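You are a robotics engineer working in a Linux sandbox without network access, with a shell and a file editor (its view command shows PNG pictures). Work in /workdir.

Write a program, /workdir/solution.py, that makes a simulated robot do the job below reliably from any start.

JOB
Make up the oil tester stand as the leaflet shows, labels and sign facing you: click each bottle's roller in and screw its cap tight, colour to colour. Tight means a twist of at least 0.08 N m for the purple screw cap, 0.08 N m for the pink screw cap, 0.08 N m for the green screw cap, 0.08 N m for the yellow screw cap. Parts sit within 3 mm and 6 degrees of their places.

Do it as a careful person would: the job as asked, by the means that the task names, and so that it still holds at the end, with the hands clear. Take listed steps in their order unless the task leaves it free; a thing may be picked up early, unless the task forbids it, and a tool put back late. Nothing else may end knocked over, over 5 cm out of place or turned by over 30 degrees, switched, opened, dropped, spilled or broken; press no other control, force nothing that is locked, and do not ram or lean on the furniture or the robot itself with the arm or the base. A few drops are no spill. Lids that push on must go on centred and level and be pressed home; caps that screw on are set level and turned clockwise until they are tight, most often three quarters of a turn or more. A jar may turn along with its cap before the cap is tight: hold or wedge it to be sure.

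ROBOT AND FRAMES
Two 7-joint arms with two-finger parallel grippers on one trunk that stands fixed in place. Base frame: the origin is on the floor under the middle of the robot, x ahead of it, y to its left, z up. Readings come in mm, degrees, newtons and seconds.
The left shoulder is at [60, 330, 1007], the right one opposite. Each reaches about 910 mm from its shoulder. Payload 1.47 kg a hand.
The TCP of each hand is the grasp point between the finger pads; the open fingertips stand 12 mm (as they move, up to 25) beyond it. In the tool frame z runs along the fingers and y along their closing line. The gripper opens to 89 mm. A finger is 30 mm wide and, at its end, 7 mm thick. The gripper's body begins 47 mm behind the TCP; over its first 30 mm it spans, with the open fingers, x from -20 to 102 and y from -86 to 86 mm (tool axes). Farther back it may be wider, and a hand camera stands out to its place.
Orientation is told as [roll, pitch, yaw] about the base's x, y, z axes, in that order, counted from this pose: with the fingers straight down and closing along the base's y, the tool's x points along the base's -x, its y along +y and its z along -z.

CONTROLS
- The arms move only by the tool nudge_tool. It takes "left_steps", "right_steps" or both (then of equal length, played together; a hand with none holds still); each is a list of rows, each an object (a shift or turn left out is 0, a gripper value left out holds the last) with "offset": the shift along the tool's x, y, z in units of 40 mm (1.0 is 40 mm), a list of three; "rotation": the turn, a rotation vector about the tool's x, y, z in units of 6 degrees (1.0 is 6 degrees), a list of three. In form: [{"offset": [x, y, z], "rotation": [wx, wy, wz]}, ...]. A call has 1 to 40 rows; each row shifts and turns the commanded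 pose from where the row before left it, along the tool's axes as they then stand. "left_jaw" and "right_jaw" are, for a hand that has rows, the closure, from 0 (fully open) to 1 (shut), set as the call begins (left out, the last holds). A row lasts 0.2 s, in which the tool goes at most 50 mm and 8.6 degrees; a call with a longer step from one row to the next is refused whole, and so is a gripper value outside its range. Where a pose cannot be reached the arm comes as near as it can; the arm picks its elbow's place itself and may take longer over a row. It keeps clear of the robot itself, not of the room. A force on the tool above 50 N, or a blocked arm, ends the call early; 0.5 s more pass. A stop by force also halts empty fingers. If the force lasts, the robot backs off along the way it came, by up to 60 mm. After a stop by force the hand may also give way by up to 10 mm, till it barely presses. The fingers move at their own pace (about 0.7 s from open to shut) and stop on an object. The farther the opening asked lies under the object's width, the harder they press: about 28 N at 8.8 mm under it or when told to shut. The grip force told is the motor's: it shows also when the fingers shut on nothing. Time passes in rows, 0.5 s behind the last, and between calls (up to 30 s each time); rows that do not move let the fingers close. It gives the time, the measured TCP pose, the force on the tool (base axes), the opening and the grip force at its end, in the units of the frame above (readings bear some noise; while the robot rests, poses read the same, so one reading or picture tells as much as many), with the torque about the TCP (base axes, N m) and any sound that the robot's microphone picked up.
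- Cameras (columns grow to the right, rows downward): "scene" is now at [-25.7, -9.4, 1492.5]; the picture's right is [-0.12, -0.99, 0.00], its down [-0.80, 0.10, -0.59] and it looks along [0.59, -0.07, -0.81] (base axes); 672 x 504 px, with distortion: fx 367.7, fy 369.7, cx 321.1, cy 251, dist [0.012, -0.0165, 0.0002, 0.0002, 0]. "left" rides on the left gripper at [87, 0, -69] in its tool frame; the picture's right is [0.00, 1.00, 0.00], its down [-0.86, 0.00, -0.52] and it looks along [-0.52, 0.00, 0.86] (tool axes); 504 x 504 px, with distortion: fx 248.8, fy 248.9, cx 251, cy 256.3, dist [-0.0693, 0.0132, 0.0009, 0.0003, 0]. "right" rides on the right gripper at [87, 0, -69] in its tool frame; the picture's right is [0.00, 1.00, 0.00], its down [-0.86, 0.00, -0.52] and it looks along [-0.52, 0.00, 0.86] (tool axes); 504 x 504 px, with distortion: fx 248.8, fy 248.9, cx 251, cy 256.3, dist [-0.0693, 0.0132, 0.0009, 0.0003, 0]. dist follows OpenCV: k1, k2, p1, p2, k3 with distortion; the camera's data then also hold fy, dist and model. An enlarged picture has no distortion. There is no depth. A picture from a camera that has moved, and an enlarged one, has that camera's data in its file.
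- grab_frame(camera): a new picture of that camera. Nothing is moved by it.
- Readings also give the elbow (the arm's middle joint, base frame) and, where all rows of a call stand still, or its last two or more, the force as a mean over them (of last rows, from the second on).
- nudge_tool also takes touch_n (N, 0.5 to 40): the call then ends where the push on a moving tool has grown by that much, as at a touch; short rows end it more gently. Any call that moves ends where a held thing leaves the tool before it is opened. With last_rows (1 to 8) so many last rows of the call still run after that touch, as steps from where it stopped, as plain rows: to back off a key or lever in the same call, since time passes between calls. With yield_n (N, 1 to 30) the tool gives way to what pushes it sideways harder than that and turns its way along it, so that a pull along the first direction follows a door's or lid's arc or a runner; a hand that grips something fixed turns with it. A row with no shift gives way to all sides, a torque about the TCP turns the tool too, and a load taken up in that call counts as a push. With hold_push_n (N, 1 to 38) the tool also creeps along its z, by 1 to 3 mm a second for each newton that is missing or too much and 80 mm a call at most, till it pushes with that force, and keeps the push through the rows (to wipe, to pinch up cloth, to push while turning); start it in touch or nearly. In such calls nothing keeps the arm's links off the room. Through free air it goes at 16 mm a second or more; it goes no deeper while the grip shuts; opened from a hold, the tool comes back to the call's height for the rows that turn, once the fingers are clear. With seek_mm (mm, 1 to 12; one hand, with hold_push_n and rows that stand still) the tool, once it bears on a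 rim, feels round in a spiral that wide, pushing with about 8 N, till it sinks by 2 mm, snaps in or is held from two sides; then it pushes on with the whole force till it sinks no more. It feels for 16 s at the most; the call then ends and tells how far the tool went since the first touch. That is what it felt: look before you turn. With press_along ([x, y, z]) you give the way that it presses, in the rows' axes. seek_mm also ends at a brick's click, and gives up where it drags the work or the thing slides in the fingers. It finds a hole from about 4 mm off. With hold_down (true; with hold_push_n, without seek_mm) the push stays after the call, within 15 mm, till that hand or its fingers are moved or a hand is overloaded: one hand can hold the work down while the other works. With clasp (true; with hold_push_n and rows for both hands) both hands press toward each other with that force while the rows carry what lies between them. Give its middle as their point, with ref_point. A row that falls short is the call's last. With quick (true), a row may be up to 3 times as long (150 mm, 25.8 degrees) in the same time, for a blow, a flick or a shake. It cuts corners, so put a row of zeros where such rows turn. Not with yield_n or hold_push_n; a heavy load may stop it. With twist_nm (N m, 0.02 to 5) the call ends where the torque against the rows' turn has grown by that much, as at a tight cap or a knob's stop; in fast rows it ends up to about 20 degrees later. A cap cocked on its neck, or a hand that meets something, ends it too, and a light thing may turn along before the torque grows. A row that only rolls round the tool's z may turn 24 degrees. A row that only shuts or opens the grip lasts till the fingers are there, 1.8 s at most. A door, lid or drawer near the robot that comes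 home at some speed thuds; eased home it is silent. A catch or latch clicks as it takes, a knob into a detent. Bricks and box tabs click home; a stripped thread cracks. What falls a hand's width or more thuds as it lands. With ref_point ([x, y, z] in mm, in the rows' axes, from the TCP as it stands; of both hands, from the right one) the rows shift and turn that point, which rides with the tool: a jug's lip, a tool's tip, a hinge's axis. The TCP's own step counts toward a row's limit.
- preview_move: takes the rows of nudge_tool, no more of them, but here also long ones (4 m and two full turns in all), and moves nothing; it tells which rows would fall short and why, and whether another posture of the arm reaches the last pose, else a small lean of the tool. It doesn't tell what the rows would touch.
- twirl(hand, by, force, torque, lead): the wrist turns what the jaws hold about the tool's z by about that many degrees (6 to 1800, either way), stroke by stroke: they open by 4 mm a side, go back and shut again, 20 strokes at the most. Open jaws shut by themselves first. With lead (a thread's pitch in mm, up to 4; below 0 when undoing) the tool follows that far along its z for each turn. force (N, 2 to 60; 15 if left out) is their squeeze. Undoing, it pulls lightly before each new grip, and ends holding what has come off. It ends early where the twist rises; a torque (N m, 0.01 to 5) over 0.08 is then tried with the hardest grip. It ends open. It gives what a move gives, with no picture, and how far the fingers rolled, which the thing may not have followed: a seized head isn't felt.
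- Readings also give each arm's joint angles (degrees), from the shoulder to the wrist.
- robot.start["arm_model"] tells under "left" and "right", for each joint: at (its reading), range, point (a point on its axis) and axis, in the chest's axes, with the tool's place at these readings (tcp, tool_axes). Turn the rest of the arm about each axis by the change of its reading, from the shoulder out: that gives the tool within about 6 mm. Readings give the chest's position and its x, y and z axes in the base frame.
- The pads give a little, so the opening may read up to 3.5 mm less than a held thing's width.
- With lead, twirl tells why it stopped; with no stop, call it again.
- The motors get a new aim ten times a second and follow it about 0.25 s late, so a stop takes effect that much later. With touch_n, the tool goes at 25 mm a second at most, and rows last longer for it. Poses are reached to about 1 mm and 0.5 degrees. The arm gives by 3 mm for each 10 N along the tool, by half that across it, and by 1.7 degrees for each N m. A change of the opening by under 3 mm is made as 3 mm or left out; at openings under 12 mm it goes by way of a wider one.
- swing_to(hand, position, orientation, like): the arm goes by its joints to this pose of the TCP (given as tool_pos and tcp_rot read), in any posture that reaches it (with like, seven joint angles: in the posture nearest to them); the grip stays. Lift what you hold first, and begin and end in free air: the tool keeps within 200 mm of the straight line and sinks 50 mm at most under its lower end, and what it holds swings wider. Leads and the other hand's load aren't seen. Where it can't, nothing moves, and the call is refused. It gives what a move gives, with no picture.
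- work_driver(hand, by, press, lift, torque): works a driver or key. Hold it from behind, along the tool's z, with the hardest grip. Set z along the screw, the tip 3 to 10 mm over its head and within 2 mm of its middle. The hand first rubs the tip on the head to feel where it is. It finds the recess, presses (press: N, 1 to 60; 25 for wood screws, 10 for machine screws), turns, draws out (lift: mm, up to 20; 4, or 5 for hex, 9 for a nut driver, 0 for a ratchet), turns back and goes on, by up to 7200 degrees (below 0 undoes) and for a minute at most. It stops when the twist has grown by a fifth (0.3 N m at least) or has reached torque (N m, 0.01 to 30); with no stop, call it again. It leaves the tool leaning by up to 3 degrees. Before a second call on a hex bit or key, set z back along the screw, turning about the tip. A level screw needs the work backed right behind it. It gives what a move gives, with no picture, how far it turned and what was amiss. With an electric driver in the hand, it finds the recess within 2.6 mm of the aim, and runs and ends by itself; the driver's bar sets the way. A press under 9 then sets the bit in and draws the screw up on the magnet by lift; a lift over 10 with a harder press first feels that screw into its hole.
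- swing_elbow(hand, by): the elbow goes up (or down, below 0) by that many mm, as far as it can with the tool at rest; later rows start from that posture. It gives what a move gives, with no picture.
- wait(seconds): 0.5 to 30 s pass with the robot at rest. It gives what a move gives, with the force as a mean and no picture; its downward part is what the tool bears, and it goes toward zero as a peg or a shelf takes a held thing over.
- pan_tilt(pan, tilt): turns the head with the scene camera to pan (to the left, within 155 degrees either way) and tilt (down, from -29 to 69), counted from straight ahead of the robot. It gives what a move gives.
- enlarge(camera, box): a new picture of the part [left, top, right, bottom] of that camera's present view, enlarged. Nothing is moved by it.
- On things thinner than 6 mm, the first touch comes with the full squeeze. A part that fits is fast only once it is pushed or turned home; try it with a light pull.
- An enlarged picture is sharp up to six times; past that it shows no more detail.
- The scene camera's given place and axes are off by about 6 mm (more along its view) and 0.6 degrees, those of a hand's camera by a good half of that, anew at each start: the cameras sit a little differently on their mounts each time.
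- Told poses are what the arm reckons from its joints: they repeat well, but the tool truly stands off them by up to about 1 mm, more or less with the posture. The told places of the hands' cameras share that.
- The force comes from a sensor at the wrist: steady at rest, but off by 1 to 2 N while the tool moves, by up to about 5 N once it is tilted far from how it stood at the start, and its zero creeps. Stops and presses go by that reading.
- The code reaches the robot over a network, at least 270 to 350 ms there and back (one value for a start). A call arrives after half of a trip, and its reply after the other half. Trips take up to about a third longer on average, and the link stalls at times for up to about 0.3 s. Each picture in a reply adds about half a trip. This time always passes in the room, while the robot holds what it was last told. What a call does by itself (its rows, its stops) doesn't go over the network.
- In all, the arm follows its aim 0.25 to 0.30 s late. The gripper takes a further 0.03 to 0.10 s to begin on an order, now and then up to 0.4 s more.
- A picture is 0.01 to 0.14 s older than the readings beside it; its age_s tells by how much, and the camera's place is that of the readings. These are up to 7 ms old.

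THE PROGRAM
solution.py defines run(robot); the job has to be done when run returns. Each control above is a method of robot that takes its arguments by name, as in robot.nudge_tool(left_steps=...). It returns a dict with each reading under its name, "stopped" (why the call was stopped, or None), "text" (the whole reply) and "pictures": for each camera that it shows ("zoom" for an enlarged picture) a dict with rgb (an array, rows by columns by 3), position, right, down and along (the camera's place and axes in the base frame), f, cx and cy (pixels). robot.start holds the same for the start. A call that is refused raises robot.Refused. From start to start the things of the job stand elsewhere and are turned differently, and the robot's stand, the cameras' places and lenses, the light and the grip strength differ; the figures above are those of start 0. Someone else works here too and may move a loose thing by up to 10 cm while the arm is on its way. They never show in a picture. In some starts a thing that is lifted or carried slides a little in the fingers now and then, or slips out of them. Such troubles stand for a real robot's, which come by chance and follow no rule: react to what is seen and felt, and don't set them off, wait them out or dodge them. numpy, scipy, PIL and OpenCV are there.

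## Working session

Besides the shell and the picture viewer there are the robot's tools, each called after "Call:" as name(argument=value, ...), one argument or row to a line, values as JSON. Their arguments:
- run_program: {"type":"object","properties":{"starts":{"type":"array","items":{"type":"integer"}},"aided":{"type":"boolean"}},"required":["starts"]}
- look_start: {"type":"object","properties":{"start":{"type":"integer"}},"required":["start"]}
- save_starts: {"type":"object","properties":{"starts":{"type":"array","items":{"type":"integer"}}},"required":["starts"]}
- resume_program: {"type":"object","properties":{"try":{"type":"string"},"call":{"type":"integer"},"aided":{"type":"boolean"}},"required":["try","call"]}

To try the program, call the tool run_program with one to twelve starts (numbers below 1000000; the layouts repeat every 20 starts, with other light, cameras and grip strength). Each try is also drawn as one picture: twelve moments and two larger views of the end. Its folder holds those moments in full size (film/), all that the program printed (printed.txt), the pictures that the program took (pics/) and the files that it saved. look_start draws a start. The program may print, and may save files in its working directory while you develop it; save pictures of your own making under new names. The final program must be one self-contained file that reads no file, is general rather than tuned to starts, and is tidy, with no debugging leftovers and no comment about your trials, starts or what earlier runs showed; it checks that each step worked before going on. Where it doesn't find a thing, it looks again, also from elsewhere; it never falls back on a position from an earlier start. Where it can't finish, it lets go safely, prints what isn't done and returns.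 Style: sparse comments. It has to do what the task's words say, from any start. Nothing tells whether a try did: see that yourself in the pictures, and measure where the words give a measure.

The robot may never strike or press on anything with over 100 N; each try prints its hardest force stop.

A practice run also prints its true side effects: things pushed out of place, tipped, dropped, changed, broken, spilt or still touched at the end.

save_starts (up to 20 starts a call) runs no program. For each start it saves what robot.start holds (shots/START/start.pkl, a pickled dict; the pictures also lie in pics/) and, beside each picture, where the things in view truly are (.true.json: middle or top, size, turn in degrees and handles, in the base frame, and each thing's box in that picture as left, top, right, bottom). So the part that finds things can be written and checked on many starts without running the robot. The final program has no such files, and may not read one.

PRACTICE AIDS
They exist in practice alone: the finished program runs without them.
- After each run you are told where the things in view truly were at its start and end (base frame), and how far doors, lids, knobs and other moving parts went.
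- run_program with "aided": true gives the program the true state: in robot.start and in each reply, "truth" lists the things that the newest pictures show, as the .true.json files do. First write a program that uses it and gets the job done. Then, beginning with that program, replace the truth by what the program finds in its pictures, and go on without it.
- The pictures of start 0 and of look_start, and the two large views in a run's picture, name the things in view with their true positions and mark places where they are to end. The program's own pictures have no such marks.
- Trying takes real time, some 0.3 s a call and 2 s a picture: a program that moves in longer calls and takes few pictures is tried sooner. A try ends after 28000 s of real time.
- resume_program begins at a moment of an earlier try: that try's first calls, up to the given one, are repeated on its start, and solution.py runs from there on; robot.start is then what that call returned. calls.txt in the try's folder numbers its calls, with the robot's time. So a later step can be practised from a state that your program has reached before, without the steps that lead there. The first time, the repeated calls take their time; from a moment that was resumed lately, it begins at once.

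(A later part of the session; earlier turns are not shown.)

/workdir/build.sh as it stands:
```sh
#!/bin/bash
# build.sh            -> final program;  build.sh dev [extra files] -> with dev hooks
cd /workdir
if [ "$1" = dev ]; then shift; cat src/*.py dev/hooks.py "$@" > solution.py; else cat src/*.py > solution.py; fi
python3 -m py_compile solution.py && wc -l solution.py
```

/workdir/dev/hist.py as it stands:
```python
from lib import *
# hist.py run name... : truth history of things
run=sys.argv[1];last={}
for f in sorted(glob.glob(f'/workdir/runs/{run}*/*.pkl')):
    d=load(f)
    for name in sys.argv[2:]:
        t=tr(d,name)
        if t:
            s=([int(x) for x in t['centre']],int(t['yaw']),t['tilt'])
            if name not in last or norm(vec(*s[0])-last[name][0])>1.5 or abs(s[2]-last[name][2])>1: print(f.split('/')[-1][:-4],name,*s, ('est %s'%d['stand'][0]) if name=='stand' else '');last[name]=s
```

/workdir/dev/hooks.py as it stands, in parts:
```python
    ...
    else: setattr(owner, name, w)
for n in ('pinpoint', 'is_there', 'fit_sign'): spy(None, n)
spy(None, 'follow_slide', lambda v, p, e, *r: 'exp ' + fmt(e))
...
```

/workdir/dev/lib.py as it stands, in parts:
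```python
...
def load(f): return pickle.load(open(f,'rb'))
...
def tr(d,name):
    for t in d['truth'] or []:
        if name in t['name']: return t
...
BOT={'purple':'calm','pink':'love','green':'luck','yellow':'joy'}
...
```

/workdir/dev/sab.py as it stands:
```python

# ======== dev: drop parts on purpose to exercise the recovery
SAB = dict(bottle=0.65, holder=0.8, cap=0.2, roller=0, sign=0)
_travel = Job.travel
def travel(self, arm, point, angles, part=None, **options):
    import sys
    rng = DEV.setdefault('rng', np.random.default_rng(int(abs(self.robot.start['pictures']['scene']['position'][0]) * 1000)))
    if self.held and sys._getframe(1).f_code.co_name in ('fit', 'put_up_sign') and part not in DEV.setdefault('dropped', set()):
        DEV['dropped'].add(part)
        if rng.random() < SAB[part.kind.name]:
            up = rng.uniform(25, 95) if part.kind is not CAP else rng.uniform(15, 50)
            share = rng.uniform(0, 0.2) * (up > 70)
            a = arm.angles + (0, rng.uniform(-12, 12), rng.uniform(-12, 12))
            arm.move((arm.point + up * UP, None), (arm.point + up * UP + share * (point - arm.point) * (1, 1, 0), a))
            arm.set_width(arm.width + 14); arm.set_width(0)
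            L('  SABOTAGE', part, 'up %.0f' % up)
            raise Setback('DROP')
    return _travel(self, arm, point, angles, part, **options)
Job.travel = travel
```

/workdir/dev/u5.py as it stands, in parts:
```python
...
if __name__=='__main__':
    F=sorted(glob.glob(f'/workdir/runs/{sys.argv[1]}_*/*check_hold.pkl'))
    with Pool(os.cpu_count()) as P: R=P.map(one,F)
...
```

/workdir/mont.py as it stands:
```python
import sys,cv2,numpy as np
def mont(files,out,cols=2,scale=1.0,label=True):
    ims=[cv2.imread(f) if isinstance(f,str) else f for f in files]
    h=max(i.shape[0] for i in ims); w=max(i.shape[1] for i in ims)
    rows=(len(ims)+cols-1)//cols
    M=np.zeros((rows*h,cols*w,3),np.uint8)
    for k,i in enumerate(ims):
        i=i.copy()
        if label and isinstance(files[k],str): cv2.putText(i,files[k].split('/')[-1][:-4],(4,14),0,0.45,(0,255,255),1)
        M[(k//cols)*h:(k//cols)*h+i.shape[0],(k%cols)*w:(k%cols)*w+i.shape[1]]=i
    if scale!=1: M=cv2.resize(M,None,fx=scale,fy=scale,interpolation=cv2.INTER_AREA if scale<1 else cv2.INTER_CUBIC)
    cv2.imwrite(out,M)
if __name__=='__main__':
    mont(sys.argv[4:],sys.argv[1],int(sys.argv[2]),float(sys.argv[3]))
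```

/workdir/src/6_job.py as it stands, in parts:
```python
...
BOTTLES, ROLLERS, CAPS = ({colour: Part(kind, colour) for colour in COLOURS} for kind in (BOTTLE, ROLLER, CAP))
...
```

Call:
run_program(
  starts=[40,41,42,43,44,45,46,47],
  aided=true,
)

```text
start 40: the program ran to its end; ended at 3222 s after 1624 calls; force stops 1, the hardest at 50 N; side effects: none; picture: runs/035_start40/film.png
truly, at the start (base frame, mm): calm blend bottle middle [732.0, -200.0, 787.0], turned -76.0 degrees; love blend bottle middle [735.0, -275.0, 787.0], turned -112.0 degrees; luck blend bottle middle [732.0, 220.0, 787.0], turned -99.0 degrees; joy blend bottle middle [735.0, 295.0, 787.0], turned -63.0 degrees; oil sign middle [809.0, 255.0, 813.0], turned -90.0 degrees; scent strip holder middle [802.0, -235.0, 788.0], turned 0.0 degrees; purple roller middle [602.0, 225.0, 764.0], turned 0.0 degrees; purple screw cap middle [665.0, -270.0, 766.0], turned 0.0 degrees; pink roller middle [602.0, -260.0, 764.0], turned 0.0 degrees; pink screw cap middle [665.0, 220.0, 766.0], turned 0.0 degrees; green roller middle [602.0, -205.0, 764.0], turned 0.0 degrees; green screw cap middle [665.0, 290.0, 766.0], turned 0.0 degrees; yellow roller middle [602.0, 280.0, 764.0], turned 0.0 degrees; yellow screw cap middle [665.0, -200.0, 766.0], turned 0.0 degrees; oil work board middle [702.0, 10.0, 753.0], turned -90.0 degrees; tester stand middle [737.0, 10.0, 764.0], turned -90.0 degrees
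truly, at the end (base frame, mm): calm blend bottle middle [693.0, -2.0, 797.0], turned -84.0 degrees; love blend bottle middle [702.0, -59.0, 797.0], turned -83.0 degrees; luck blend bottle middle [711.0, -116.0, 797.0], turned -82.0 degrees; joy blend bottle middle [720.0, -173.0, 797.0], turned -84.0 degrees; oil sign middle [809.0, 255.0, 813.0], turned -90.0 degrees; scent strip holder middle [862.0, -255.0, 755.0], turned -162.0 degrees; purple roller middle [693.0, -2.0, 839.0], turned -77.0 degrees; purple screw cap middle [693.0, -2.0, 839.0], turned 85.0 degrees; pink screw cap middle [702.0, -59.0, 839.0], turned 11.0 degrees; green roller middle [711.0, -116.0, 839.0], turned 18.0 degrees; green screw cap middle [665.0, 290.0, 766.0], turned 0.0 degrees; yellow roller middle [720.0, -173.0, 839.0], turned -130.0 degrees; yellow screw cap middle [720.0, -173.0, 839.0], turned 56.0 degrees; tester stand middle [729.0, -112.0, 764.0], turned -81.0 degrees; moon t-shirt middle [785.0, 531.0, 775.0], its own corners (two of the hem, then the upper outer ends) [[810.0, 471.0, 741.0], [763.0, 522.0, 741.0], [797.0, 635.0, 742.0], [825.0, 555.0, 741.0]], the middle of its top edge [806.0, 547.0, 817.0], 17% lying open; oil work board middle [702.0, 10.0, 753.0], turned -90.0 degrees
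Not done: the green cap; the left arm can't reach.
Not done: the holder; the left arm can't reach.
Not done: the sign; it isn't to be seen.
[green-bottle p49: the force on the tool ] [green-cap p118: it isn't to be seen] [green-cap p128: it isn't to be seen] [green-cap p138: it isn't to be seen] [green-cap p147: the left arm can't rea] [green-cap p153: the left arm can't rea] [green-cap p159: the left arm can't rea] ...37 end t3221 calls 1624 pics 417 real 1274

start 41: the program ran to its end; ended at 4065 s after 1936 calls; force stops 1, the hardest at 51 N; side effects: oils strips on the floor; oils bottle3 broken; spilled 21 ml or g; something was spilt; picture: runs/035_start41/film.png
truly, at the start (base frame, mm): calm blend bottle middle [732.0, -200.0, 787.0], turned -76.0 degrees; love blend bottle middle [735.0, -275.0, 787.0], turned -112.0 degrees; luck blend bottle middle [732.0, 220.0, 787.0], turned -99.0 degrees; joy blend bottle middle [735.0, 295.0, 787.0], turned -63.0 degrees; oil sign middle [809.0, 255.0, 813.0], turned -90.0 degrees; scent strip holder middle [802.0, -235.0, 788.0], turned 0.0 degrees; purple roller middle [602.0, 225.0, 764.0], turned 0.0 degrees; purple screw cap middle [665.0, -270.0, 766.0], turned 0.0 degrees; pink roller middle [602.0, -260.0, 764.0], turned 0.0 degrees; pink screw cap middle [665.0, 220.0, 766.0], turned 0.0 degrees; green roller middle [602.0, -205.0, 764.0], turned 0.0 degrees; green screw cap middle [665.0, 290.0, 766.0], turned 0.0 degrees; yellow roller middle [602.0, 280.0, 764.0], turned 0.0 degrees; yellow screw cap middle [665.0, -200.0, 766.0], turned 0.0 degrees; oil work board middle [702.0, 10.0, 753.0], turned -90.0 degrees; tester stand middle [737.0, 10.0, 764.0], turned -90.0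 degrees
truly, at the end (base frame, mm): calm blend bottle middle [720.0, 124.0, 797.0], turned -93.0 degrees; love blend bottle middle [720.0, 66.0, 797.0], turned -93.0 degrees; luck blend bottle middle [720.0, 8.0, 797.0], turned -92.0 degrees; joy blend bottle middle [3713.0, 8607.0, -59965.0], turned 38.0 degrees; oil sign middle [777.0, 36.0, 825.0], turned -90.0 degrees; scent strip holder middle [552.0, -140.0, 15.0], turned 78.0 degrees; purple roller middle [720.0, 124.0, 839.0], turned 25.0 degrees; purple screw cap middle [720.0, 124.0, 839.0], turned 82.0 degrees; pink roller middle [720.0, 66.0, 839.0], turned 29.0 degrees; pink screw cap middle [720.0, 66.0, 839.0], turned 36.0 degrees; green roller middle [720.0, 8.0, 839.0], turned 25.0 degrees; green screw cap middle [720.0, 8.0, 839.0], turned 32.0 degrees; yellow roller middle [602.0, 280.0, 764.0], turned 0.0 degrees; yellow screw cap middle [665.0, -200.0, 766.0], turned 0.0 degrees; moon t-shirt middle [785.0, 531.0, 775.0], its own corners (two of the hem, then the upper outer ends) [[810.0, 471.0, 741.0], [763.0, 522.0, 741.0], [797.0, 635.0, 742.0], [825.0, 555.0, 741.0]], the middle of its top edge [806.0, 547.0, 817.0], 17% lying open; oil work board middle [702.0, 10.0, 753.0], turned -90.0 degrees
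Not done: the yellow bottle; it isn't to be seen.
Not done: the yellow roller; it could not be begun.
Not done: the yellow cap; it could not be begun.
Not done: the holder; it isn't to be seen.
[pink-bottle p50: the left arm can't rea] [yellow-bottle p112: the right arm can't re] [yellow-bottle p126: the force on the tool ] [yellow-bottle p140: it has moved] [yellow-bottle p146: it has moved] [yellow-bottle p159: it has moved] [yellow-bottle p185: it isn't to be seen] ...31 end t4064 calls 1936 pics 485 real 1668

start 42: the program ran to its end; ended at 2186 s after 1061 calls; force stops 0; side effects: none; picture: runs/035_start42/film.png
truly, at the start (base frame, mm): calm blend bottle middle [732.0, -200.0, 787.0], turned -76.0 degrees; love blend bottle middle [735.0, -275.0, 787.0], turned -112.0 degrees; luck blend bottle middle [732.0, 220.0, 787.0], turned -99.0 degrees; joy blend bottle middle [735.0, 295.0, 787.0], turned -63.0 degrees; oil sign middle [809.0, 255.0, 813.0], turned -90.0 degrees; scent strip holder middle [802.0, -235.0, 788.0], turned 0.0 degrees; purple roller middle [602.0, 225.0, 764.0], turned 0.0 degrees; purple screw cap middle [665.0, -270.0, 766.0], turned 0.0 degrees; pink roller middle [602.0, -260.0, 764.0], turned 0.0 degrees; pink screw cap middle [665.0, 220.0, 766.0], turned 0.0 degrees; green roller middle [602.0, -205.0, 764.0], turned 0.0 degrees; green screw cap middle [665.0, 290.0, 766.0], turned 0.0 degrees; yellow roller middle [602.0, 280.0, 764.0], turned 0.0 degrees; yellow screw cap middle [665.0, -200.0, 766.0], turned 0.0 degrees; oil work board middle [702.0, 10.0, 753.0], turned -90.0 degrees; tester stand middle [737.0, 10.0, 764.0], turned -90.0 degrees
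truly, at the end (base frame, mm): calm blend bottle middle [719.0, 126.0, 797.0], turned -92.0 degrees; love blend bottle middle [719.0, 68.0, 797.0], turned -92.0 degrees; luck blend bottle middle [719.0, 10.0, 797.0], turned -92.0 degrees; joy blend bottle middle [719.0, -48.0, 797.0], turned -93.0 degrees; oil sign middle [776.0, 39.0, 825.0], turned -90.0 degrees; scent strip holder middle [616.0, -77.0, 788.0], turned -111.0 degrees; purple roller middle [719.0, 126.0, 839.0], turned -19.0 degrees; purple screw cap middle [719.0, 126.0, 839.0], turned 77.0 degrees; pink screw cap middle [719.0, 68.0, 839.0], turned 36.0 degrees; green screw cap middle [719.0, 10.0, 839.0], turned 77.0 degrees; yellow roller middle [719.0, -48.0, 839.0], turned -32.0 degrees; yellow screw cap middle [719.0, -48.0, 839.0], turned 81.0 degrees; moon t-shirt middle [785.0, 531.0, 775.0], its own corners (two of the hem, then the upper outer ends) [[810.0, 471.0, 741.0], [763.0, 522.0, 741.0], [797.0, 635.0, 742.0], [825.0, 555.0, 741.0]], the middle of its top edge [806.0, 547.0, 817.0], 17% lying open; oil work board middle [702.0, 10.0, 753.0], turned -90.0 degrees; tester stand middle [737.0, 11.0, 764.0], turned -90.0 degrees
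Not done: the holder; it has moved.
[holder p157: it has moved] [holder p160: it has moved] [holder p163: it has moved] [holder p166: it has moved] [holder p169: it has moved] [holder p172: it has moved] [holder p175: it has moved]  end t2186 calls 1061 pics 181 real 911

start 43: the program ran to its end; ended at 2017 s after 990 calls; force stops 0; side effects: none; picture: runs/035_start43/film.png
truly, at the start (base frame, mm): calm blend bottle middle [732.0, -200.0, 787.0], turned -76.0 degrees; love blend bottle middle [735.0, -275.0, 787.0], turned -112.0 degrees; luck blend bottle middle [732.0, 220.0, 787.0], turned -99.0 degrees; joy blend bottle middle [735.0, 295.0, 787.0], turned -63.0 degrees; oil sign middle [809.0, 255.0, 813.0], turned -90.0 degrees; scent strip holder middle [802.0, -235.0, 788.0], turned 0.0 degrees; purple roller middle [602.0, 225.0, 764.0], turned 0.0 degrees; purple screw cap middle [665.0, -270.0, 766.0], turned 0.0 degrees; pink roller middle [602.0, -260.0, 764.0], turned 0.0 degrees; pink screw cap middle [665.0, 220.0, 766.0], turned 0.0 degrees; green roller middle [602.0, -205.0, 764.0], turned 0.0 degrees; green screw cap middle [665.0, 290.0, 766.0], turned 0.0 degrees; yellow roller middle [602.0, 280.0, 764.0], turned 0.0 degrees; yellow screw cap middle [665.0, -200.0, 766.0], turned 0.0 degrees; door middle [0.0, -672.0, 999.0], turned to 0.0 degrees (shut 0.0, open 100.0); moon t-shirt middle [785.0, 531.0, 775.0], its own corners (two of the hem, then the upper outer ends) [[810.0, 471.0, 741.0], [763.0, 522.0, 741.0], [797.0, 635.0, 742.0], [825.0, 555.0, 741.0]], the middle of its top edge [806.0, 547.0, 817.0], 17% lying open
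truly, at the end (base frame, mm): calm blend bottle middle [721.0, 125.0, 797.0], turned -92.0 degrees; love blend bottle middle [721.0, 67.0, 797.0], turned -91.0 degrees; luck blend bottle middle [616.0, -78.0, 762.0], turned 64.0 degrees; joy blend bottle middle [721.0, -49.0, 797.0], turned -92.0 degrees; oil sign middle [781.0, 38.0, 825.0], turned -90.0 degrees; scent strip holder middle [643.0, 88.0, 764.0], turned 0.0 degrees; purple roller middle [721.0, 125.0, 839.0], turned -19.0 degrees; purple screw cap middle [721.0, 125.0, 839.0], turned 78.0 degrees; pink screw cap middle [721.0, 67.0, 839.0], turned 37.0 degrees; green roller middle [603.0, -205.0, 764.0], turned 0.0 degrees; green screw cap middle [647.0, 288.0, 766.0], turned 5.0 degrees; yellow roller middle [721.0, -49.0, 839.0], turned -17.0 degrees; yellow screw cap middle [721.0, -49.0, 839.0], turned 84.0 degrees; moon t-shirt middle [785.0, 531.0, 775.0], its own corners (two of the hem, then the upper outer ends) [[810.0, 471.0, 741.0], [763.0, 522.0, 741.0], [797.0, 635.0, 742.0], [825.0, 555.0, 741.0]], the middle of its top edge [806.0, 547.0, 817.0], 17% lying open; oil work board middle [703.0, 10.0, 753.0], turned -90.0 degrees; tester stand middle [739.0, 10.0, 764.0], turned -90.0 degrees
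truly, parts that move: door turns from 0 (shut) to 100 (open) degrees: 0 at the start, 0 to 0 on the way, 0 at the end
Not done: the green bottle; the fingers met something.
Not done: the green roller; it could not be begun.
Not done: the green cap; it could not be begun.
Not done: the holder; it lies where it can't be gripped.
[green-bottle p45: the fingers met someth] [green-bottle p48: the fingers met someth] [green-bottle p51: the fingers met someth] [green-bottle p54: the fingers met someth] [green-bottle p57: the fingers met someth] [green-bottle p60: the fingers met someth] [green-bottle p63: the fingers met someth] ...17 end t2017 calls 990 pics 165 real 877

start 44: the program ran to its end; ended at 3190 s after 1484 calls; force stops 0; side effects: oils bottle1 broken; spilled 21 ml or g; something was spilt; picture: runs/035_start44/film.png
truly, at the start (base frame, mm): calm blend bottle middle [732.0, -200.0, 787.0], turned -76.0 degrees; love blend bottle middle [735.0, -275.0, 787.0], turned -112.0 degrees; luck blend bottle middle [732.0, 220.0, 787.0], turned -99.0 degrees; joy blend bottle middle [735.0, 295.0, 787.0], turned -63.0 degrees; oil sign middle [809.0, 255.0, 813.0], turned -90.0 degrees; scent strip holder middle [802.0, -235.0, 788.0], turned 0.0 degrees; purple roller middle [602.0, 225.0, 764.0], turned 0.0 degrees; purple screw cap middle [665.0, -270.0, 766.0], turned 0.0 degrees; pink roller middle [602.0, -260.0, 764.0], turned 0.0 degrees; pink screw cap middle [665.0, 220.0, 766.0], turned 0.0 degrees; green roller middle [602.0, -205.0, 764.0], turned 0.0 degrees; green screw cap middle [665.0, 290.0, 766.0], turned 0.0 degrees; yellow roller middle [602.0, 280.0, 764.0], turned 0.0 degrees; yellow screw cap middle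 [665.0, -200.0, 766.0], turned 0.0 degrees; moon t-shirt middle [785.0, 531.0, 775.0], its own corners (two of the hem, then the upper outer ends) [[810.0, 471.0, 741.0], [763.0, 522.0, 741.0], [797.0, 635.0, 742.0], [825.0, 555.0, 741.0]], the middle of its top edge [806.0, 547.0, 817.0], 17% lying open; oil work board middle [702.0, 10.0, 753.0], turned -90.0 degrees
truly, at the end (base frame, mm): calm blend bottle middle [707.0, -84.0, 762.0], turned 71.0 degrees; love blend bottle middle [1724.0, 8575.0, -59984.0], turned 9.0 degrees; luck blend bottle middle [742.0, 277.0, 787.0], turned -89.0 degrees; joy blend bottle middle [737.0, 307.0, 787.0], turned -74.0 degrees; oil sign middle [771.0, 137.0, 825.0], turned -94.0 degrees; scent strip holder middle [605.0, 43.0, 764.0], turned -180.0 degrees; purple roller middle [602.0, 225.0, 764.0], turned 0.0 degrees; purple screw cap middle [665.0, -270.0, 766.0], turned 0.0 degrees; pink roller middle [602.0, -260.0, 764.0], turned 0.0 degrees; pink screw cap middle [665.0, 220.0, 766.0], turned 0.0 degrees; green roller middle [602.0, -205.0, 764.0], turned 0.0 degrees; green screw cap middle [665.0, 290.0, 766.0], turned 0.0 degrees; yellow roller middle [602.0, 280.0, 764.0], turned 0.0 degrees; yellow screw cap middle [665.0, -200.0, 766.0], turned 0.0 degrees; tester stand middle [734.0, 111.0, 764.0], turned -94.0 degrees; moon t-shirt middle [785.0, 531.0, 775.0], its own corners (two of the hem, then the upper outer ends) [[810.0, 471.0, 741.0], [763.0, 522.0, 741.0], [797.0, 635.0, 742.0], [825.0, 555.0, 741.0]], the middle of its top edge [806.0, 547.0, 817.0], 17% lying open
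Not done: the purple bottle; it isn't to be seen.
Not done: the pink bottle; it isn't to be seen.
Not done: the green bottle; it isn't to be seen.
Not done: the yellow bottle; the fingers met something.
Not done: the purple roller; it could not be begun.
Not done: the pink roller; it could not be begun.
Not done: the green roller; it could not be begun.
Not done: the yellow roller; it could not be begun.
Not done: the purple cap; it could not be begun.
Not done: the pink cap; it could not be begun.
Not done: the green cap; it could not be begun.
Not done: the yellow cap; it could not be begun.
Not done: the holder; the right arm can't reach.
Not done: the sign; the left arm can't reach.
[purple-bottle p18: the held thing left th] [purple-bottle p30: it isn't to be seen] [purple-bottle p40: it isn't to be seen] [purple-bottle p50: it isn't to be seen] [purple-bottle p60: it isn't to be seen] [purple-bottle p70: it isn't to be seen] [purple-bottle p80: it isn't to be seen] ...68 end t3190 calls 1484 pics 442 real 1532

start 45: the program ran to its end; ended at 2598 s after 1244 calls; force stops 0; side effects: none; picture: runs/035_start45/film.png
truly, at the start (base frame, mm): calm blend bottle middle [732.0, -200.0, 787.0], turned -76.0 degrees; love blend bottle middle [735.0, -275.0, 787.0], turned -112.0 degrees; luck blend bottle middle [732.0, 220.0, 787.0], turned -99.0 degrees; joy blend bottle middle [735.0, 295.0, 787.0], turned -63.0 degrees; oil sign middle [809.0, 255.0, 813.0], turned -90.0 degrees; scent strip holder middle [802.0, -235.0, 788.0], turned 0.0 degrees; purple roller middle [602.0, 225.0, 764.0], turned 0.0 degrees; purple screw cap middle [665.0, -270.0, 766.0], turned 0.0 degrees; pink roller middle [602.0, -260.0, 764.0],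 turned 0.0 degrees; pink screw cap middle [665.0, 220.0, 766.0], turned 0.0 degrees; green roller middle [602.0, -205.0, 764.0], turned 0.0 degrees; green screw cap middle [665.0, 290.0, 766.0], turned 0.0 degrees; yellow roller middle [602.0, 280.0, 764.0], turned 0.0 degrees; yellow screw cap middle [665.0, -200.0, 766.0], turned 0.0 degrees; door middle [0.0, -672.0, 999.0], turned to 0.0 degrees (shut 0.0, open 100.0)
truly, at the end (base frame, mm): calm blend bottle middle [720.0, 124.0, 797.0], turned -92.0 degrees; love blend bottle middle [615.0, -77.0, 762.0], turned -119.0 degrees; luck blend bottle middle [720.0, 8.0, 797.0], turned -92.0 degrees; joy blend bottle middle [720.0, -50.0, 797.0], turned -92.0 degrees; oil sign middle [777.0, 38.0, 825.0], turned -89.0 degrees; scent strip holder middle [734.0, -108.0, 804.0], turned -149.0 degrees; purple roller middle [720.0, 124.0, 839.0], turned -20.0 degrees; purple screw cap middle [720.0, 124.0, 839.0], turned 143.0 degrees; pink roller middle [602.0, -260.0, 764.0], turned 0.0 degrees; pink screw cap middle [665.0, 220.0, 766.0], turned 0.0 degrees; green roller middle [720.0, 8.0, 839.0], turned 25.0 degrees; green screw cap middle [720.0, 8.0, 839.0], turned 32.0 degrees; yellow roller middle [720.0, -50.0, 839.0], turned -32.0 degrees; yellow screw cap middle [720.0, -50.0, 839.0], turned -26.0 degrees; moon t-shirt middle [785.0, 531.0, 775.0], its own corners (two of the hem, then the upper outer ends) [[810.0, 471.0, 741.0], [763.0, 522.0, 741.0], [797.0, 635.0, 742.0], [825.0, 555.0, 741.0]], the middle of its top edge [806.0, 547.0, 817.0], 17% lying open; oil work board middle [702.0, 10.0, 753.0], turned -90.0 degrees
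truly, parts that move: door turns from 0 (shut) to 100 (open) degrees: 0 at the start, 0 to 0 on the way, 0 at the end
Not done: the pink bottle; the fingers met something.
Not done: the pink roller; it could not be begun.
Not done: the pink cap; it could not be begun.
[pink-bottle p30: the fingers met someth] [pink-bottle p33: the fingers met someth] [pink-bottle p36: the fingers met someth] [pink-bottle p39: the fingers met someth] [pink-bottle p42: the fingers met someth] [pink-bottle p45: the fingers met someth] [pink-bottle p48: the fingers met someth] ...13 end t2598 calls 1244 pics 217 real 1043

start 46: the program ran to its end; ended at 2258 s after 1074 calls; force stops 0; side effects: none; picture: runs/035_start46/film.png
truly, at the start (base frame, mm): calm blend bottle middle [732.0, -200.0, 787.0], turned -76.0 degrees; love blend bottle middle [735.0, -275.0, 787.0], turned -112.0 degrees; luck blend bottle middle [732.0, 220.0, 787.0], turned -99.0 degrees; joy blend bottle middle [735.0, 295.0, 787.0], turned -63.0 degrees; oil sign middle [809.0, 255.0, 813.0], turned -90.0 degrees; scent strip holder middle [802.0, -235.0, 788.0], turned 0.0 degrees; purple roller middle [602.0, 225.0, 764.0], turned 0.0 degrees; purple screw cap middle [665.0, -270.0, 766.0], turned 0.0 degrees; pink roller middle [602.0, -260.0, 764.0], turned 0.0 degrees; pink screw cap middle [665.0, 220.0, 766.0], turned 0.0 degrees; green roller middle [602.0, -205.0, 764.0], turned 0.0 degrees; green screw cap middle [665.0, 290.0, 766.0], turned 0.0 degrees; yellow roller middle [602.0, 280.0, 764.0], turned 0.0 degrees; yellow screw cap middle [665.0, -200.0, 766.0], turned 0.0 degrees
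truly, at the end (base frame, mm): calm blend bottle middle [615.0, -80.0, 762.0], turned -119.0 degrees; love blend bottle middle [715.0, -339.0, 758.0], turned -61.0 degrees; luck blend bottle middle [737.0, 191.0, 775.0], turned -83.0 degrees; joy blend bottle middle [719.0, -49.0, 797.0], turned -92.0 degrees; oil sign middle [775.0, 38.0, 825.0], turned -90.0 degrees; scent strip holder middle [731.0, -108.0, 804.0], turned 0.0 degrees; purple roller middle [602.0, 225.0, 764.0], turned 0.0 degrees; purple screw cap middle [665.0, -270.0, 766.0], turned 0.0 degrees; pink roller middle [602.0, -260.0, 764.0], turned 0.0 degrees; pink screw cap middle [665.0, 220.0, 766.0], turned -3.0 degrees; green roller middle [602.0, -205.0, 764.0], turned 0.0 degrees; green screw cap middle [665.0, 290.0, 766.0], turned 0.0 degrees; yellow roller middle [719.0, -49.0, 839.0], turned -32.0 degrees; yellow screw cap middle [719.0, -49.0, 839.0], turned 84.0 degrees; moon t-shirt middle [785.0, 531.0, 775.0], its own corners (two of the hem, then the upper outer ends) [[810.0, 471.0, 741.0], [763.0, 522.0, 741.0], [797.0, 635.0, 742.0], [825.0, 555.0, 741.0]], the middle of its top edge [806.0, 547.0, 817.0], 17% lying open; oil work board middle [702.0, 10.0, 753.0], turned -90.0 degrees
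Not done: the purple bottle; the fingers met something.
Not done: the pink bottle; the grip missed.
Not done: the green bottle; it isn't to be seen.
Not done: the purple roller; it could not be begun.
Not done: the pink roller; it could not be begun.
Not done: the green roller; it could not be begun.
Not done: the purple cap; it could not be begun.
Not done: the pink cap; it could not be begun.
Not done: the green cap; it could not be begun.
[purple-bottle p29: the fingers met someth] [purple-bottle p32: the fingers met someth] [purple-bottle p35: the fingers met someth] [purple-bottle p38: the fingers met someth] [purple-bottle p41: the fingers met someth] [purple-bottle p44: the fingers met someth] [purple-bottle p47: the fingers met someth] ...32 end t2258 calls 1074 pics 248 real 985

start 47: the program ran to its end; ended at 1946 s after 1005 calls; force stops 0; side effects: oils bottle3 broken; spilled 21 ml or g; something was spilt; picture: runs/035_start47/film.png
truly, at the start (base frame, mm): calm blend bottle middle [732.0, -200.0, 787.0], turned -76.0 degrees; love blend bottle middle [735.0, -275.0, 787.0], turned -112.0 degrees; luck blend bottle middle [732.0, 220.0, 787.0], turned -99.0 degrees; joy blend bottle middle [735.0, 295.0, 787.0], turned -63.0 degrees; oil sign middle [809.0, 255.0, 813.0], turned -90.0 degrees; scent strip holder middle [802.0, -235.0, 788.0], turned 0.0 degrees; purple roller middle [602.0, 225.0, 764.0], turned 0.0 degrees; purple screw cap middle [665.0, -270.0, 766.0], turned 0.0 degrees; pink roller middle [602.0, -260.0, 764.0], turned 0.0 degrees; pink screw cap middle [665.0, 220.0, 766.0], turned 0.0 degrees; green roller middle [602.0, -205.0, 764.0], turned 0.0 degrees; green screw cap middle [665.0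, 290.0, 766.0], turned 0.0 degrees; yellow roller middle [602.0, 280.0, 764.0], turned 0.0 degrees; yellow screw cap middle [665.0, -200.0, 766.0], turned 0.0 degrees; door middle [0.0, -672.0, 999.0], turned to 0.0 degrees (shut 0.0, open 100.0)
truly, at the end (base frame, mm): calm blend bottle middle [721.0, 125.0, 797.0], turned -93.0 degrees; love blend bottle middle [721.0, 67.0, 797.0], turned -93.0 degrees; luck blend bottle middle [762.0, 262.0, 762.0], turned 27.0 degrees; joy blend bottle middle [3710.0, 8602.0, -59963.0], turned -154.0 degrees; oil sign middle [777.0, 37.0, 825.0], turned -90.0 degrees; scent strip holder middle [734.0, -108.0, 804.0], turned 83.0 degrees; purple roller middle [721.0, 125.0, 839.0], turned -20.0 degrees; purple screw cap middle [721.0, 125.0, 839.0], turned 77.0 degrees; pink screw cap middle [721.0, 67.0, 839.0], turned 4.0 degrees; green roller middle [602.0, -205.0, 764.0], turned 0.0 degrees; green screw cap middle [617.0, 20.0, 766.0], turned 0.0 degrees; yellow roller middle [603.0, 280.0, 764.0], turned 0.0 degrees; yellow screw cap middle [665.0, -200.0, 766.0], turned 0.0 degrees; moon t-shirt middle [785.0, 531.0, 775.0], its own corners (two of the hem, then the upper outer ends) [[810.0, 471.0, 741.0], [763.0, 522.0, 741.0], [797.0, 635.0, 742.0], [825.0, 555.0, 741.0]], the middle of its top edge [806.0, 547.0, 817.0], 17% lying open; oil work board middle [702.0, 10.0, 753.0], turned -90.0 degrees; tester stand middle [738.0, 10.0, 764.0], turned -90.0 degrees
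truly, parts that move: door turns from 0 (shut) to 100 (open) degrees: 0 at the start, 0 to 0 on the way, 0 at the end
Not done: the green bottle; it lies where it can't be gripped.
Not done: the yellow bottle; it isn't to be seen.
Not done: the green roller; it could not be begun.
Not done: the yellow roller; it could not be begun.
Not done: the green cap; it could not be begun.
Not done: the yellow cap; it could not be begun.
[purple-bottle p18: the held thing left th] [green-bottle p53: it lies where it can't] [green-bottle p55: it lies where it can't] [green-bottle p57: it lies where it can't] [green-bottle p59: it lies where it can't] [green-bottle p61: it lies where it can't] [green-bottle p63: it lies where it can't] ...20 end t1946 calls 1005 pics 229 real 914
```

```bash
cd /workdir
cd dev; cat > ev.py <<'E'
from lib import *
import re
# ev.py run part : compact event list with truth
run=glob.glob(f'/workdir/runs/{sys.argv[1]}')[0];want=sys.argv[2];lim=int(sys.argv[3]) if len(sys.argv)>3 else 14
name={'bottle':lambda c:BOT[c],'cap':lambda c:c+' screw','roller':lambda c:c+' roller'}
tn=name[want.split()[1]](want.split()[0]) if ' ' in want else want
on=False;out=[];last=None
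def truth(n):
    for k in range(n,max(n-3,0),-1):
        t=tr(load(glob.glob(f'{run}/{k:03d}_*.pkl')[0]),tn)
        if t: return f"T{[int(x) for x in t['centre']]} y{t['yaw']:.0f} t{t['tilt']}"
    return 'T?'
for l in open(run+'/log.txt'):
    l=re.sub(r'\s+',' ',l).strip()
    if l.startswith('=='): on=l.startswith('== '+want); 
    if not on: continue
    m=re.match(r'(\w+) c(\d+) p(\d+) (.*)',l)
    if m and m[1]=='locate': out.append(f'loc c{m[2]} p{m[3]} {m[4]} {truth(int(m[3]))}')
    elif m and m[1] in('choose',) and m[4]!='None': out.append('  '+m[4][5:])
    elif m and m[1]=='pinpoint' and 'plan' in prev: out.append(f'  pin p{m[3]} {m[4]}')
    elif 'SABOT' in l or re.match('(fit|put_up_sign) (SETBACK|.*True)',l): out.append('  '+l[:100])
    prev=l
print(run[-11:],want);print('\n'.join(out[:lim]))
E
for r in "035_start47:yellow bottle" "035_start44:pink bottle" "035_start41:yellow bottle"; do python3 ev.py "${r%%:*}" "${r##*:}" 26 | cut -c1-140; done; grep -h -i -E 'crack|shatter|break|clink|glass|thud' ../runs/035_*/log.txt | cut -c1-200 | head -20
```

```text
035_start47 yellow bottle
loc c308 p70 P[616.1 97.3 748.3] yaw-1.0 axis[ 0. 0. 57.3] T[616, 98, 787] y-90 t0
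  left h48 pick[-1. 31.] place[-0.1 31. ] spot[718.9 -48.7 758.3] open40
  pin p71 P[615.8 98.2 748.3] yaw-0.1 axis[ 0. 0. 57.3]
  SABOTAGE yellow bottle up 94
  fit SETBACK DROP
  fit SETBACK it isn't to be seen
  fit SETBACK it isn't to be seen
  fit SETBACK it isn't to be seen
  fit SETBACK it isn't to be seen
  fit SETBACK it isn't to be seen
  fit SETBACK it isn't to be seen
  fit SETBACK it isn't to be seen
  fit SETBACK it isn't to be seen
  fit SETBACK it isn't to be seen
  fit SETBACK it isn't to be seen
  fit SETBACK it isn't to be seen
035_start44 pink bottle
loc c383 p132 P[ 734. -276.5 749.3] yaw-23.0 axis[ 0. 0. 57.3] T[735, -274, 787] y-112 t0
  right h48 pick[-23. 15.] place[ 0. 15.] spot[604.9 29.6 749.3] open40
  pin p133 P[ 734.5 -274.9 749.3] yaw-22.2 axis[-0. 0. 57.3]
loc c407 p136 P[605.3 28.6 749.3] yaw-0.0 axis[ 0. 0. 57.3] T[605, 30, 787] y-90 t0
  left h48 pick[ 0. 31.] place[-4.2 31. ] spot[719.5 168.8 759.3] open40
  pin p137 P[604.8 28.7 749.3] yaw0.1 axis[ 0. 0. 57.3]
  SABOTAGE pink bottle up 52
  fit SETBACK DROP
  fit SETBACK it isn't to be seen
  fit SETBACK it isn't to be seen
  fit SETBACK it isn't to be seen
  fit SETBACK it isn't to be seen
  fit SETBACK it isn't to be seen
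  fit SETBACK it isn't to be seen
  fit SETBACK it isn't to be seen
  fit SETBACK it isn't to be seen
  fit SETBACK it isn't to be seen
  fit SETBACK it isn't to be seen
035_start41 yellow bottle
loc c486 p94 P[749.4 333.3 761.6] yaw48.0 axis[-42.6 38.3 0. ] T[721, 357, 759] y90 t99
  left h40 pick[-42. 10.] place[90. 10.] spot[617.6 134.3 761.6] open42
  pin p95 P[749.6 331.1 761.6] yaw44.4 axis[-40.1 41. -0. ]
loc c505 p97 P[624.3 135.2 761.6] yaw176.0 axis[ -4. -57.2 0. ] T[617, 98, 762] y-65 t90
  left h45 pick[-94. -30.] place[-90. 60.] spot[617.8 98.2 748.6] open42
  pin p98 P[616.8 136.4 761.6] yaw-179.9 axis[ 0.1 -57.3 0. ]
  fit SETBACK the right arm can't reach
  fit SETBACK stopped in row 2 (right hand): the force on the tool passed its limit at 51 N (the readi
loc c636 p139 P[621.8 97.8 739.6] yaw90.0 axis[-0. 0. 57.3] T[617, 97, 787] y89 t0
  left h48 pick[90. 31.] place[-0. 31.] spot[718.3 -48.9 758.6] open40
  pin p140 None
  fit SETBACK it has moved
loc c655 p145 P[618.8 99.8 739.6] yaw94.0 axis[-0. 0. 57.3] T[617, 97, 787] y89 t0
  left h48 pick[94. 31.] place[-0.1 31. ] spot[718. -49.3 758.6] open40
  pin p146 None
  fit SETBACK it has moved
loc c692 p158 P[618.8 101.8 739.6] yaw94.0 axis[-0. 0. 57.3] T[617, 97, 787] y89 t0
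  left h48 pick[94. 31.] place[-0.1 31. ] spot[718.1 -49.3 758.6] open40
  pin p159 None
  fit SETBACK it has moved
loc c731 p172 P[619.8 101.8 739.6] yaw90.0 axis[-0. 0. 57.3] T[617, 97, 787] y89 t0
  left h48 pick[90. 31.] place[-0.1 31. ] spot[718.2 -49.2 758.6] open40
  pin p173 P[617.1 98.5 739.6] yaw89.2 axis[ 0. 0. 57.3]
  SABOTAGE yellow bottle up 78
  fit SETBACK DROP
  fit SETBACK it isn't to be seen
   c218 t441 r [719.5, -223.0, 906.8] [-5.4, 38.8, 154.5] F [0.9, -1.3, 0.0] w 40.0  thud
   c747 t1575 l [619.8, 90.2, 892.8] [-4.4, 30.5, -92.7] F [-0.6, -0.8, -0.5] w 40.0  crash, thud
   c1498 t3141 l [609.4, -78.7, 848.2] [12.7, 27.1, -174.2] F [1.3, -3.0, -1.8] w 43.2  thud, thud
   c110 t208 r [719.9, -210.2, 914.9] [0.3, 40.0, 158.4] F [-0.4, 0.5, -0.4] w 40.1  thud
   c84 t163 r [726.8, -251.0, 898.9] [3.3, 23.2, 159.4] F [-0.5, -0.5, -0.4] w 40.0  thud
   c977 t2067 r [796.0, -237.8, 895.6] [-12.7, 27.0, 174.3] F [-1.3, 1.3, -2.9] w 44.0  thud
   c58 t106 r [717.7, -160.3, 897.2] [7.9, 39.1, -160.8] F [-1.8, -0.3, 1.7] w 40.1  thud
   c322 t608 l [610.5, 97.5, 917.2] [4.5, 29.5, -177.7] F [0.1, -1.1, -0.9] w 40.0  crash, thud
```

```bash
cd /workdir/dev; python3 ev.py 035_start45 "pink bottle" 13 | cut -c1-140; grep -m3 -B1 -A0 'take SETB\|fingers met' ../runs/035_start45/log.txt | cut -c1-150| head -3; python3 ev.py 035_start40 "green bottle" 14 | cut -c1-140;  python3 ev.py 035_start44 "purple bottle" 5 | cut -c1-140; python3 hist.py 035_start44 "tester stand" calm | head; python3 hist.py 035_start40 "tester stand" luck | head; grep -H 'left the tool' ../runs/035*/log.txt | grep '   c' | cut -c8-110
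```

```text
035_start45 pink bottle
loc c71 p23 P[ 735.1 -275.9 748. ] yaw-19.0 axis[ 0. 0. 57.3] T[735, -275, 787] y-112 t0
  right h48 pick[-19. 31.] place[-0.1 31. ] spot[719.2 67.1 758. ] open40
  pin p24 P[ 734.5 -275.7 748. ] yaw-22.2 axis[ 0. 0. 57.3]
  SABOTAGE pink bottle up 76
  fit SETBACK DROP
loc c92 p26 P[ 714.8 -272.9 761. ] yaw-50.0 axis[-43.9 -36.8 0. ] T[685, -297, 762] y71 t90
  right h30 pick[40. 10.] place[-90. 10.] spot[ 615. -115.7 761. ] open42
  pin p27 P[ 713.9 -271.5 761. ] yaw-49.1 axis[-43.3 -37.5 0. ]
loc c113 p29 P[ 619.3 -110.6 752. ] yaw130.6 axis[-4. 57.2 -0. ] T[615, -77, 762] y-119 t90
  right h45 pick[ 94. -30.] place[90. 60.] spot[614.8 -79.8 748. ] open42
  pin p30 P[ 614.7 -116.3 752. ] yaw-92.1 axis[-0.5 57.3 0. ]
  fit SETBACK the fingers met something
loc c127 p32 P[ 619. -110.7 752. ] yaw128.6 axis[-2. 57.3 -0. ] T[615, -77, 762] y-119 t90
   c120 t242 r [615.0, -60.4, 776.9] [0.0, -30.1, -89.7] F [-1.0, -0.9, 1.2] w 42.0 stopped in row 8 (right hand): the force on the tool changed by as
  rearrange SETBACK the fingers met something
  fit SETBACK the fingers met something
035_start40 green bottle
loc c235 p48 P[732.1 218.3 749.5] yaw-9.0 axis[ 0. 0. 57.3] T[732, 220, 787] y-99 t0
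  left h48 pick[-9. 31.] place[-0. 31.] spot[719.7 6.5 758.4] open40
  pin p49 P[731.9 218.3 749.5] yaw-9.2 axis[ 0. 0. 57.3]
  fit SETBACK stopped in row 2 (left hand): the force on the tool passed its limit at 50 N (the readin
loc c264 p52 P[729.1 218. 748.4] yaw-8.0 axis[ 0. 0. 57.3] T[728, 220, 787] y-99 t0
  left h48 pick[-8. 31.] place[ 8.7 31. ] spot[ 711.5 -118.7 758.4] open40
  pin p53 P[728.3 218.2 748.4] yaw-9.1 axis[ 0. 0. 57.3]
  fit c288 p56 True
035_start44 purple bottle
loc c44 p17 P[ 731.7 -200.3 749.3] yaw17.0 axis[ 0. 0. 57.3] T[732, -200, 787] y-76 t0
  right h48 pick[17. 31.] place[-0. 31.] spot[718.8 124.9 759.3] open40
  pin p18 P[ 731.9 -200.1 749.3] yaw14.0 axis[ 0. 0. 57.3]
  fit SETBACK stopped in row 14 (right hand): the held thing left the tool; the commanded pose is now 
  fit SETBACK it isn't to be seen
001__sight_stand calm [732, -200, 787] -76 0 
002__calibrate tester stand [737, 10, 764] -90 0 
019_purple-bottle_survey tester stand [733, 111, 764] -94 0 
019_purple-bottle_survey calm [713, -49, 786] -94 45 
400_holder_check_hold calm [713, -43, 791] -94 82 
402_holder_survey calm [707, -84, 762] 65 90 
001__sight_stand luck [732, 220, 787] -99 0 
002__calibrate tester stand [737, 10, 764] -90 0 
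050_green-bottle_survey tester stand [730, -112, 764] -81 0 
050_green-bottle_survey luck [728, 220, 787] -99 0 
054_green-bottle_check_hold luck [678, -123, 846] -81 0 
056_green-bottle_inspect luck [712, -116, 797] -81 0 
/035_start44/log.txt:   c53 t100 r [696.0, 29.2, 862.0] [0.3, 30.9, -176.1] F [1.2, -0.6, 0.4] w 0.0 st
/035_start47/log.txt:   c56 t102 r [727.3, -202.9, 848.4] [-12.5, 22.3, -170.8] F [0.4, -0.4, 1.3] w 0.
```

View /workdir/start0/pics/000_scene.png

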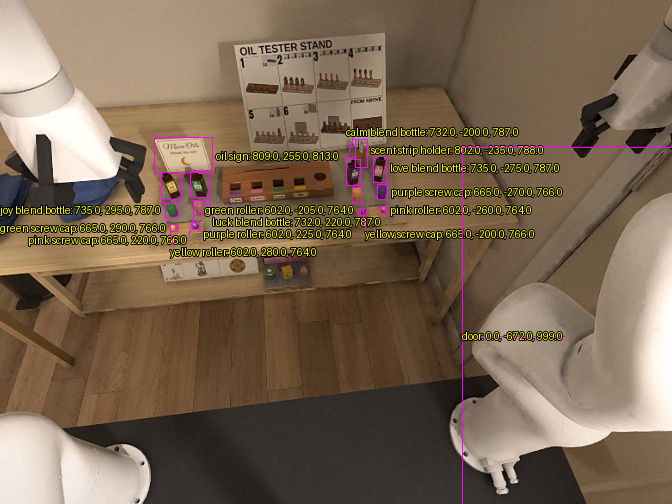

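```bash
cd /workdir/runs; grep -E '^c2(3[5-9]|4[0-9]|5[0-2]) ' 035_start40/moves.txt | cut -c1-135; grep -E '   c2(3|4|5)' 035_start40/log.txt | cut -c1-330; grep -E '^c5[0-4] ' 035_start44/moves.txt | cut -c1-135; grep -E '^c6(0[5-9]|1[0-9]|2[0-4]) ' 035_start41/moves.txt | cut -c1-135;  grep 'passed its' 035_start41/log.txt | head -1 | cut -c1-200
```

```text
c236 l green-bottle move<travel<travel<take<fit [694.7 224.5 900. ] [-9 31  0] S455 J [  7  21   2 114  -4  14   3] E [ 214  309 1261] 
c238 l green-bottle move<take<fit [726.1 219.1 855.4] [-9 31  0] S483 J [  8  31   1 107  -4  11   4] E [ 254  302 1231] w 39.9
c239 l green-bottle settle<take<fit [726.  219.  855.7] [-9 31  0] S483 J [  8  31   1 107  -4  11   4] E [ 254  302 1231] w 39.9
c240 l green-bottle settle<take<fit [724.9 220.1 856.7] [-9 31  0] S481 J [  8  31   2 107  -4  11   4] E [ 253  302 1232] w 39.9
c241 l green-bottle settle<take<fit [726.1 218.8 855.7] [-9 31  0] S483 J [  8  31   1 107  -4  11   4] E [ 254  302 1231] w 39.9
c242 l green-bottle lower<take<fit [726.3 218.4 808.1] [-9 31  0] S483 J [  9  37   1 107  -4   5   4] E [ 275  297 1210] w 39.9
c243 l green-bottle settle<take<fit [726.3 219.3 806.9] [-9 31  0] S483 J [  8  37   1 107  -4   5   4] E [ 276  297 1210] w 39.9
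c244 l green-bottle settle<take<fit [725.1 219.4 807.9] [-9 31  0] S482 J [  8  37   1 107  -4   5   4] E [ 275  298 1211] w 39.9
c245 l green-bottle settle<take<fit [725.2 219.4 808. ] [-9 31  0] S482 J [  8  37   1 107  -4   5   4] E [ 275  298 1211] w 39.9
c246 l green-bottle set_width<close_on<take<fit [725.2 219.4 808. ] [-9 31  0] S482 J [  8  37   1 107  -4   5   4] E [ 275  298 1211] 
c247 l green-bottle move<rise<fit [725.6 219.5 823.8] [-9 31  0] S482 J [  8  35   1 107  -4   7   4] E [ 268  299 1218] w 26.1
c248 l green-bottle move<travel<travel<fit [689.2  11.8 895.6] [ 1 33  0] S526 J [ 43  34 -16  94 -20  26  48] E [ 223  200 1220] w 26.
c249 l green-bottle move<travel<travel<fit [690.2  12.5 888.2] [ 1 33  0] S526 J [ 42  35 -16  94 -20  25  48] E [ 225  200 1218] w 26.
c250 l green-bottle move<travel<travel<set_down<back_out [724.8 218.2 830.7] [-9 31  0] S482 J [  7  34   2 107  -4   8   4] E [ 265  3
c251 l green-bottle settle<set_down<back_out<<module> [725.7 219.1 831.3] [-9 31  0] S483 J [  7  34   2 107  -4   8   4] E [ 265  303 
c252 l green-bottle settle<set_down<back_out<<module> [726.  219.3 832.2] [-9 31  0] S483 J [  7  34   2 107  -4   8   4] E [ 265  303 
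   c249 t512 l [690.2, 12.5, 888.2] [-0.5, 32.9, -179.6] F [-1.1, 1.8, 1.5] w 26.1 stopped in row 2 (left hand): the force on the tool passed its limit a 
   c253 t521 l [726.3, 218.9, 817.3] [0.5, 30.9, 171.2] F [-0.1, -0.2, 0.4] w 26.1 stopped in row 7 (left hand): the force on the tool changed by as much 
c50 r purple-bottle lower<take<fit [ 725.9 -201.7  808. ] [14 31  0] S486 J [  9  37   2 106   2   6  -6] E [ 276 -294 1208] w 39.9
c51 r purple-bottle set_width<close_on<take<fit [ 725.9 -201.7  808.2] [14 31  0] S486 J [  9  37   2 106   2   6  -6] E [ 276 -294 120
c52 r purple-bottle move<rise<fit [ 725.9 -201.5  823.4] [14 31  0] S486 J [  9  35   2 106   2   7  -6] E [ 269 -295 1216] w 26.1
c53 r purple-bottle move<travel<travel<fit [696.   29.2 862. ] [ 4 31  0] S552 J [ 48  43 -21  87  -5  26  36] E [ 232 -167 1187] w 0.0
c54 r purple-bottle set_width<let_go<back_out<<module> [696.   29.4 862.1] [ 4 31  0] S552 J [ 48  43 -20  87  -5  25  36] E [ 232 -168
c605 l yellow-bottle move<travel<travel<look_down<survey [553.7 160.1 944.5] [ 1 31  0] S357 J [  1  -3  19 136 -28  21  45] E [  92  3
c607 l yellow-bottle move<travel<travel<look_down<survey [553.2 319.8 944.9] [ 0 31  0] S321 J [  1  -9   0 144  -4  14   5] E [  64  3
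c609 l yellow-bottle move<travel<travel<look_down<measure_stand<survey [598.2  59.8 928.3] [ 0 31  0] S436 J [ 12  14  18 116 -41  29  
c611 l yellow-bottle park<use<look_down<survey<locate [ 559.2  329.8 1000.9] [ 0 15  0] S420 J [ -7  -6   7 123   1  48  -1] E [  81  3
c612 l yellow-bottle unfold<park<use<look_down<survey<locate [560.1 329.7 999.6] [ 0 15  0] S420 J [ -7  -6   7 123   1  48   0] E [  8
c613 r yellow-bottle move<travel<travel<look_down<survey [ 555.7 -142.6  943.6] [ 0 31  0] S364 J [  4  -2  18 134 -31  22  49] E [ 100
c615 r yellow-bottle move<travel<travel<look_down<survey [ 556.3 -302.9  944.4] [ 0 31  0] S324 J [  2  -9   1 144  -8  14  10] E [  68
c617 r yellow-bottle park<use<look_down<survey<locate [ 559.7 -330.8 1000.6] [ 0 15  0] S418 J [  3  -6  -3 123  -1  48   1] E [  80 -3
c618 r yellow-bottle unfold<park<use<look_down<survey<locate [ 559.7 -329.9 1000.3] [ 0 15  0] S421 J [  3  -6  -3 122   0  48   0] E [
c619 l yellow-bottle move<travel<travel<look_down<survey [507.9  49.3 966.5] [ 0 31  0] S382 J [  1  -3  35 130 -32  31  61] E [  86  3
c621 l yellow-bottle move<travel<travel<look_down<survey [638.2 209.4 965.1] [ 0 31  0] S421 J [-10   7  23 122 -23  23  31] E [ 146  3
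c623 l yellow-bottle move<travel<travel<look_down<survey [577.4 389.4 964.5] [ 0 31  0] S354 J [-18  -6  12 137  15  19 -19] E [  81  3
   c600 t1262 r [592.4, 260.3, 938.0] [-2.8, 35.7, 180.0] F [-2.4, -3.5, -0.3] w 88.4 stopped in row 2 (right hand): the force on the tool passed its limit  
```

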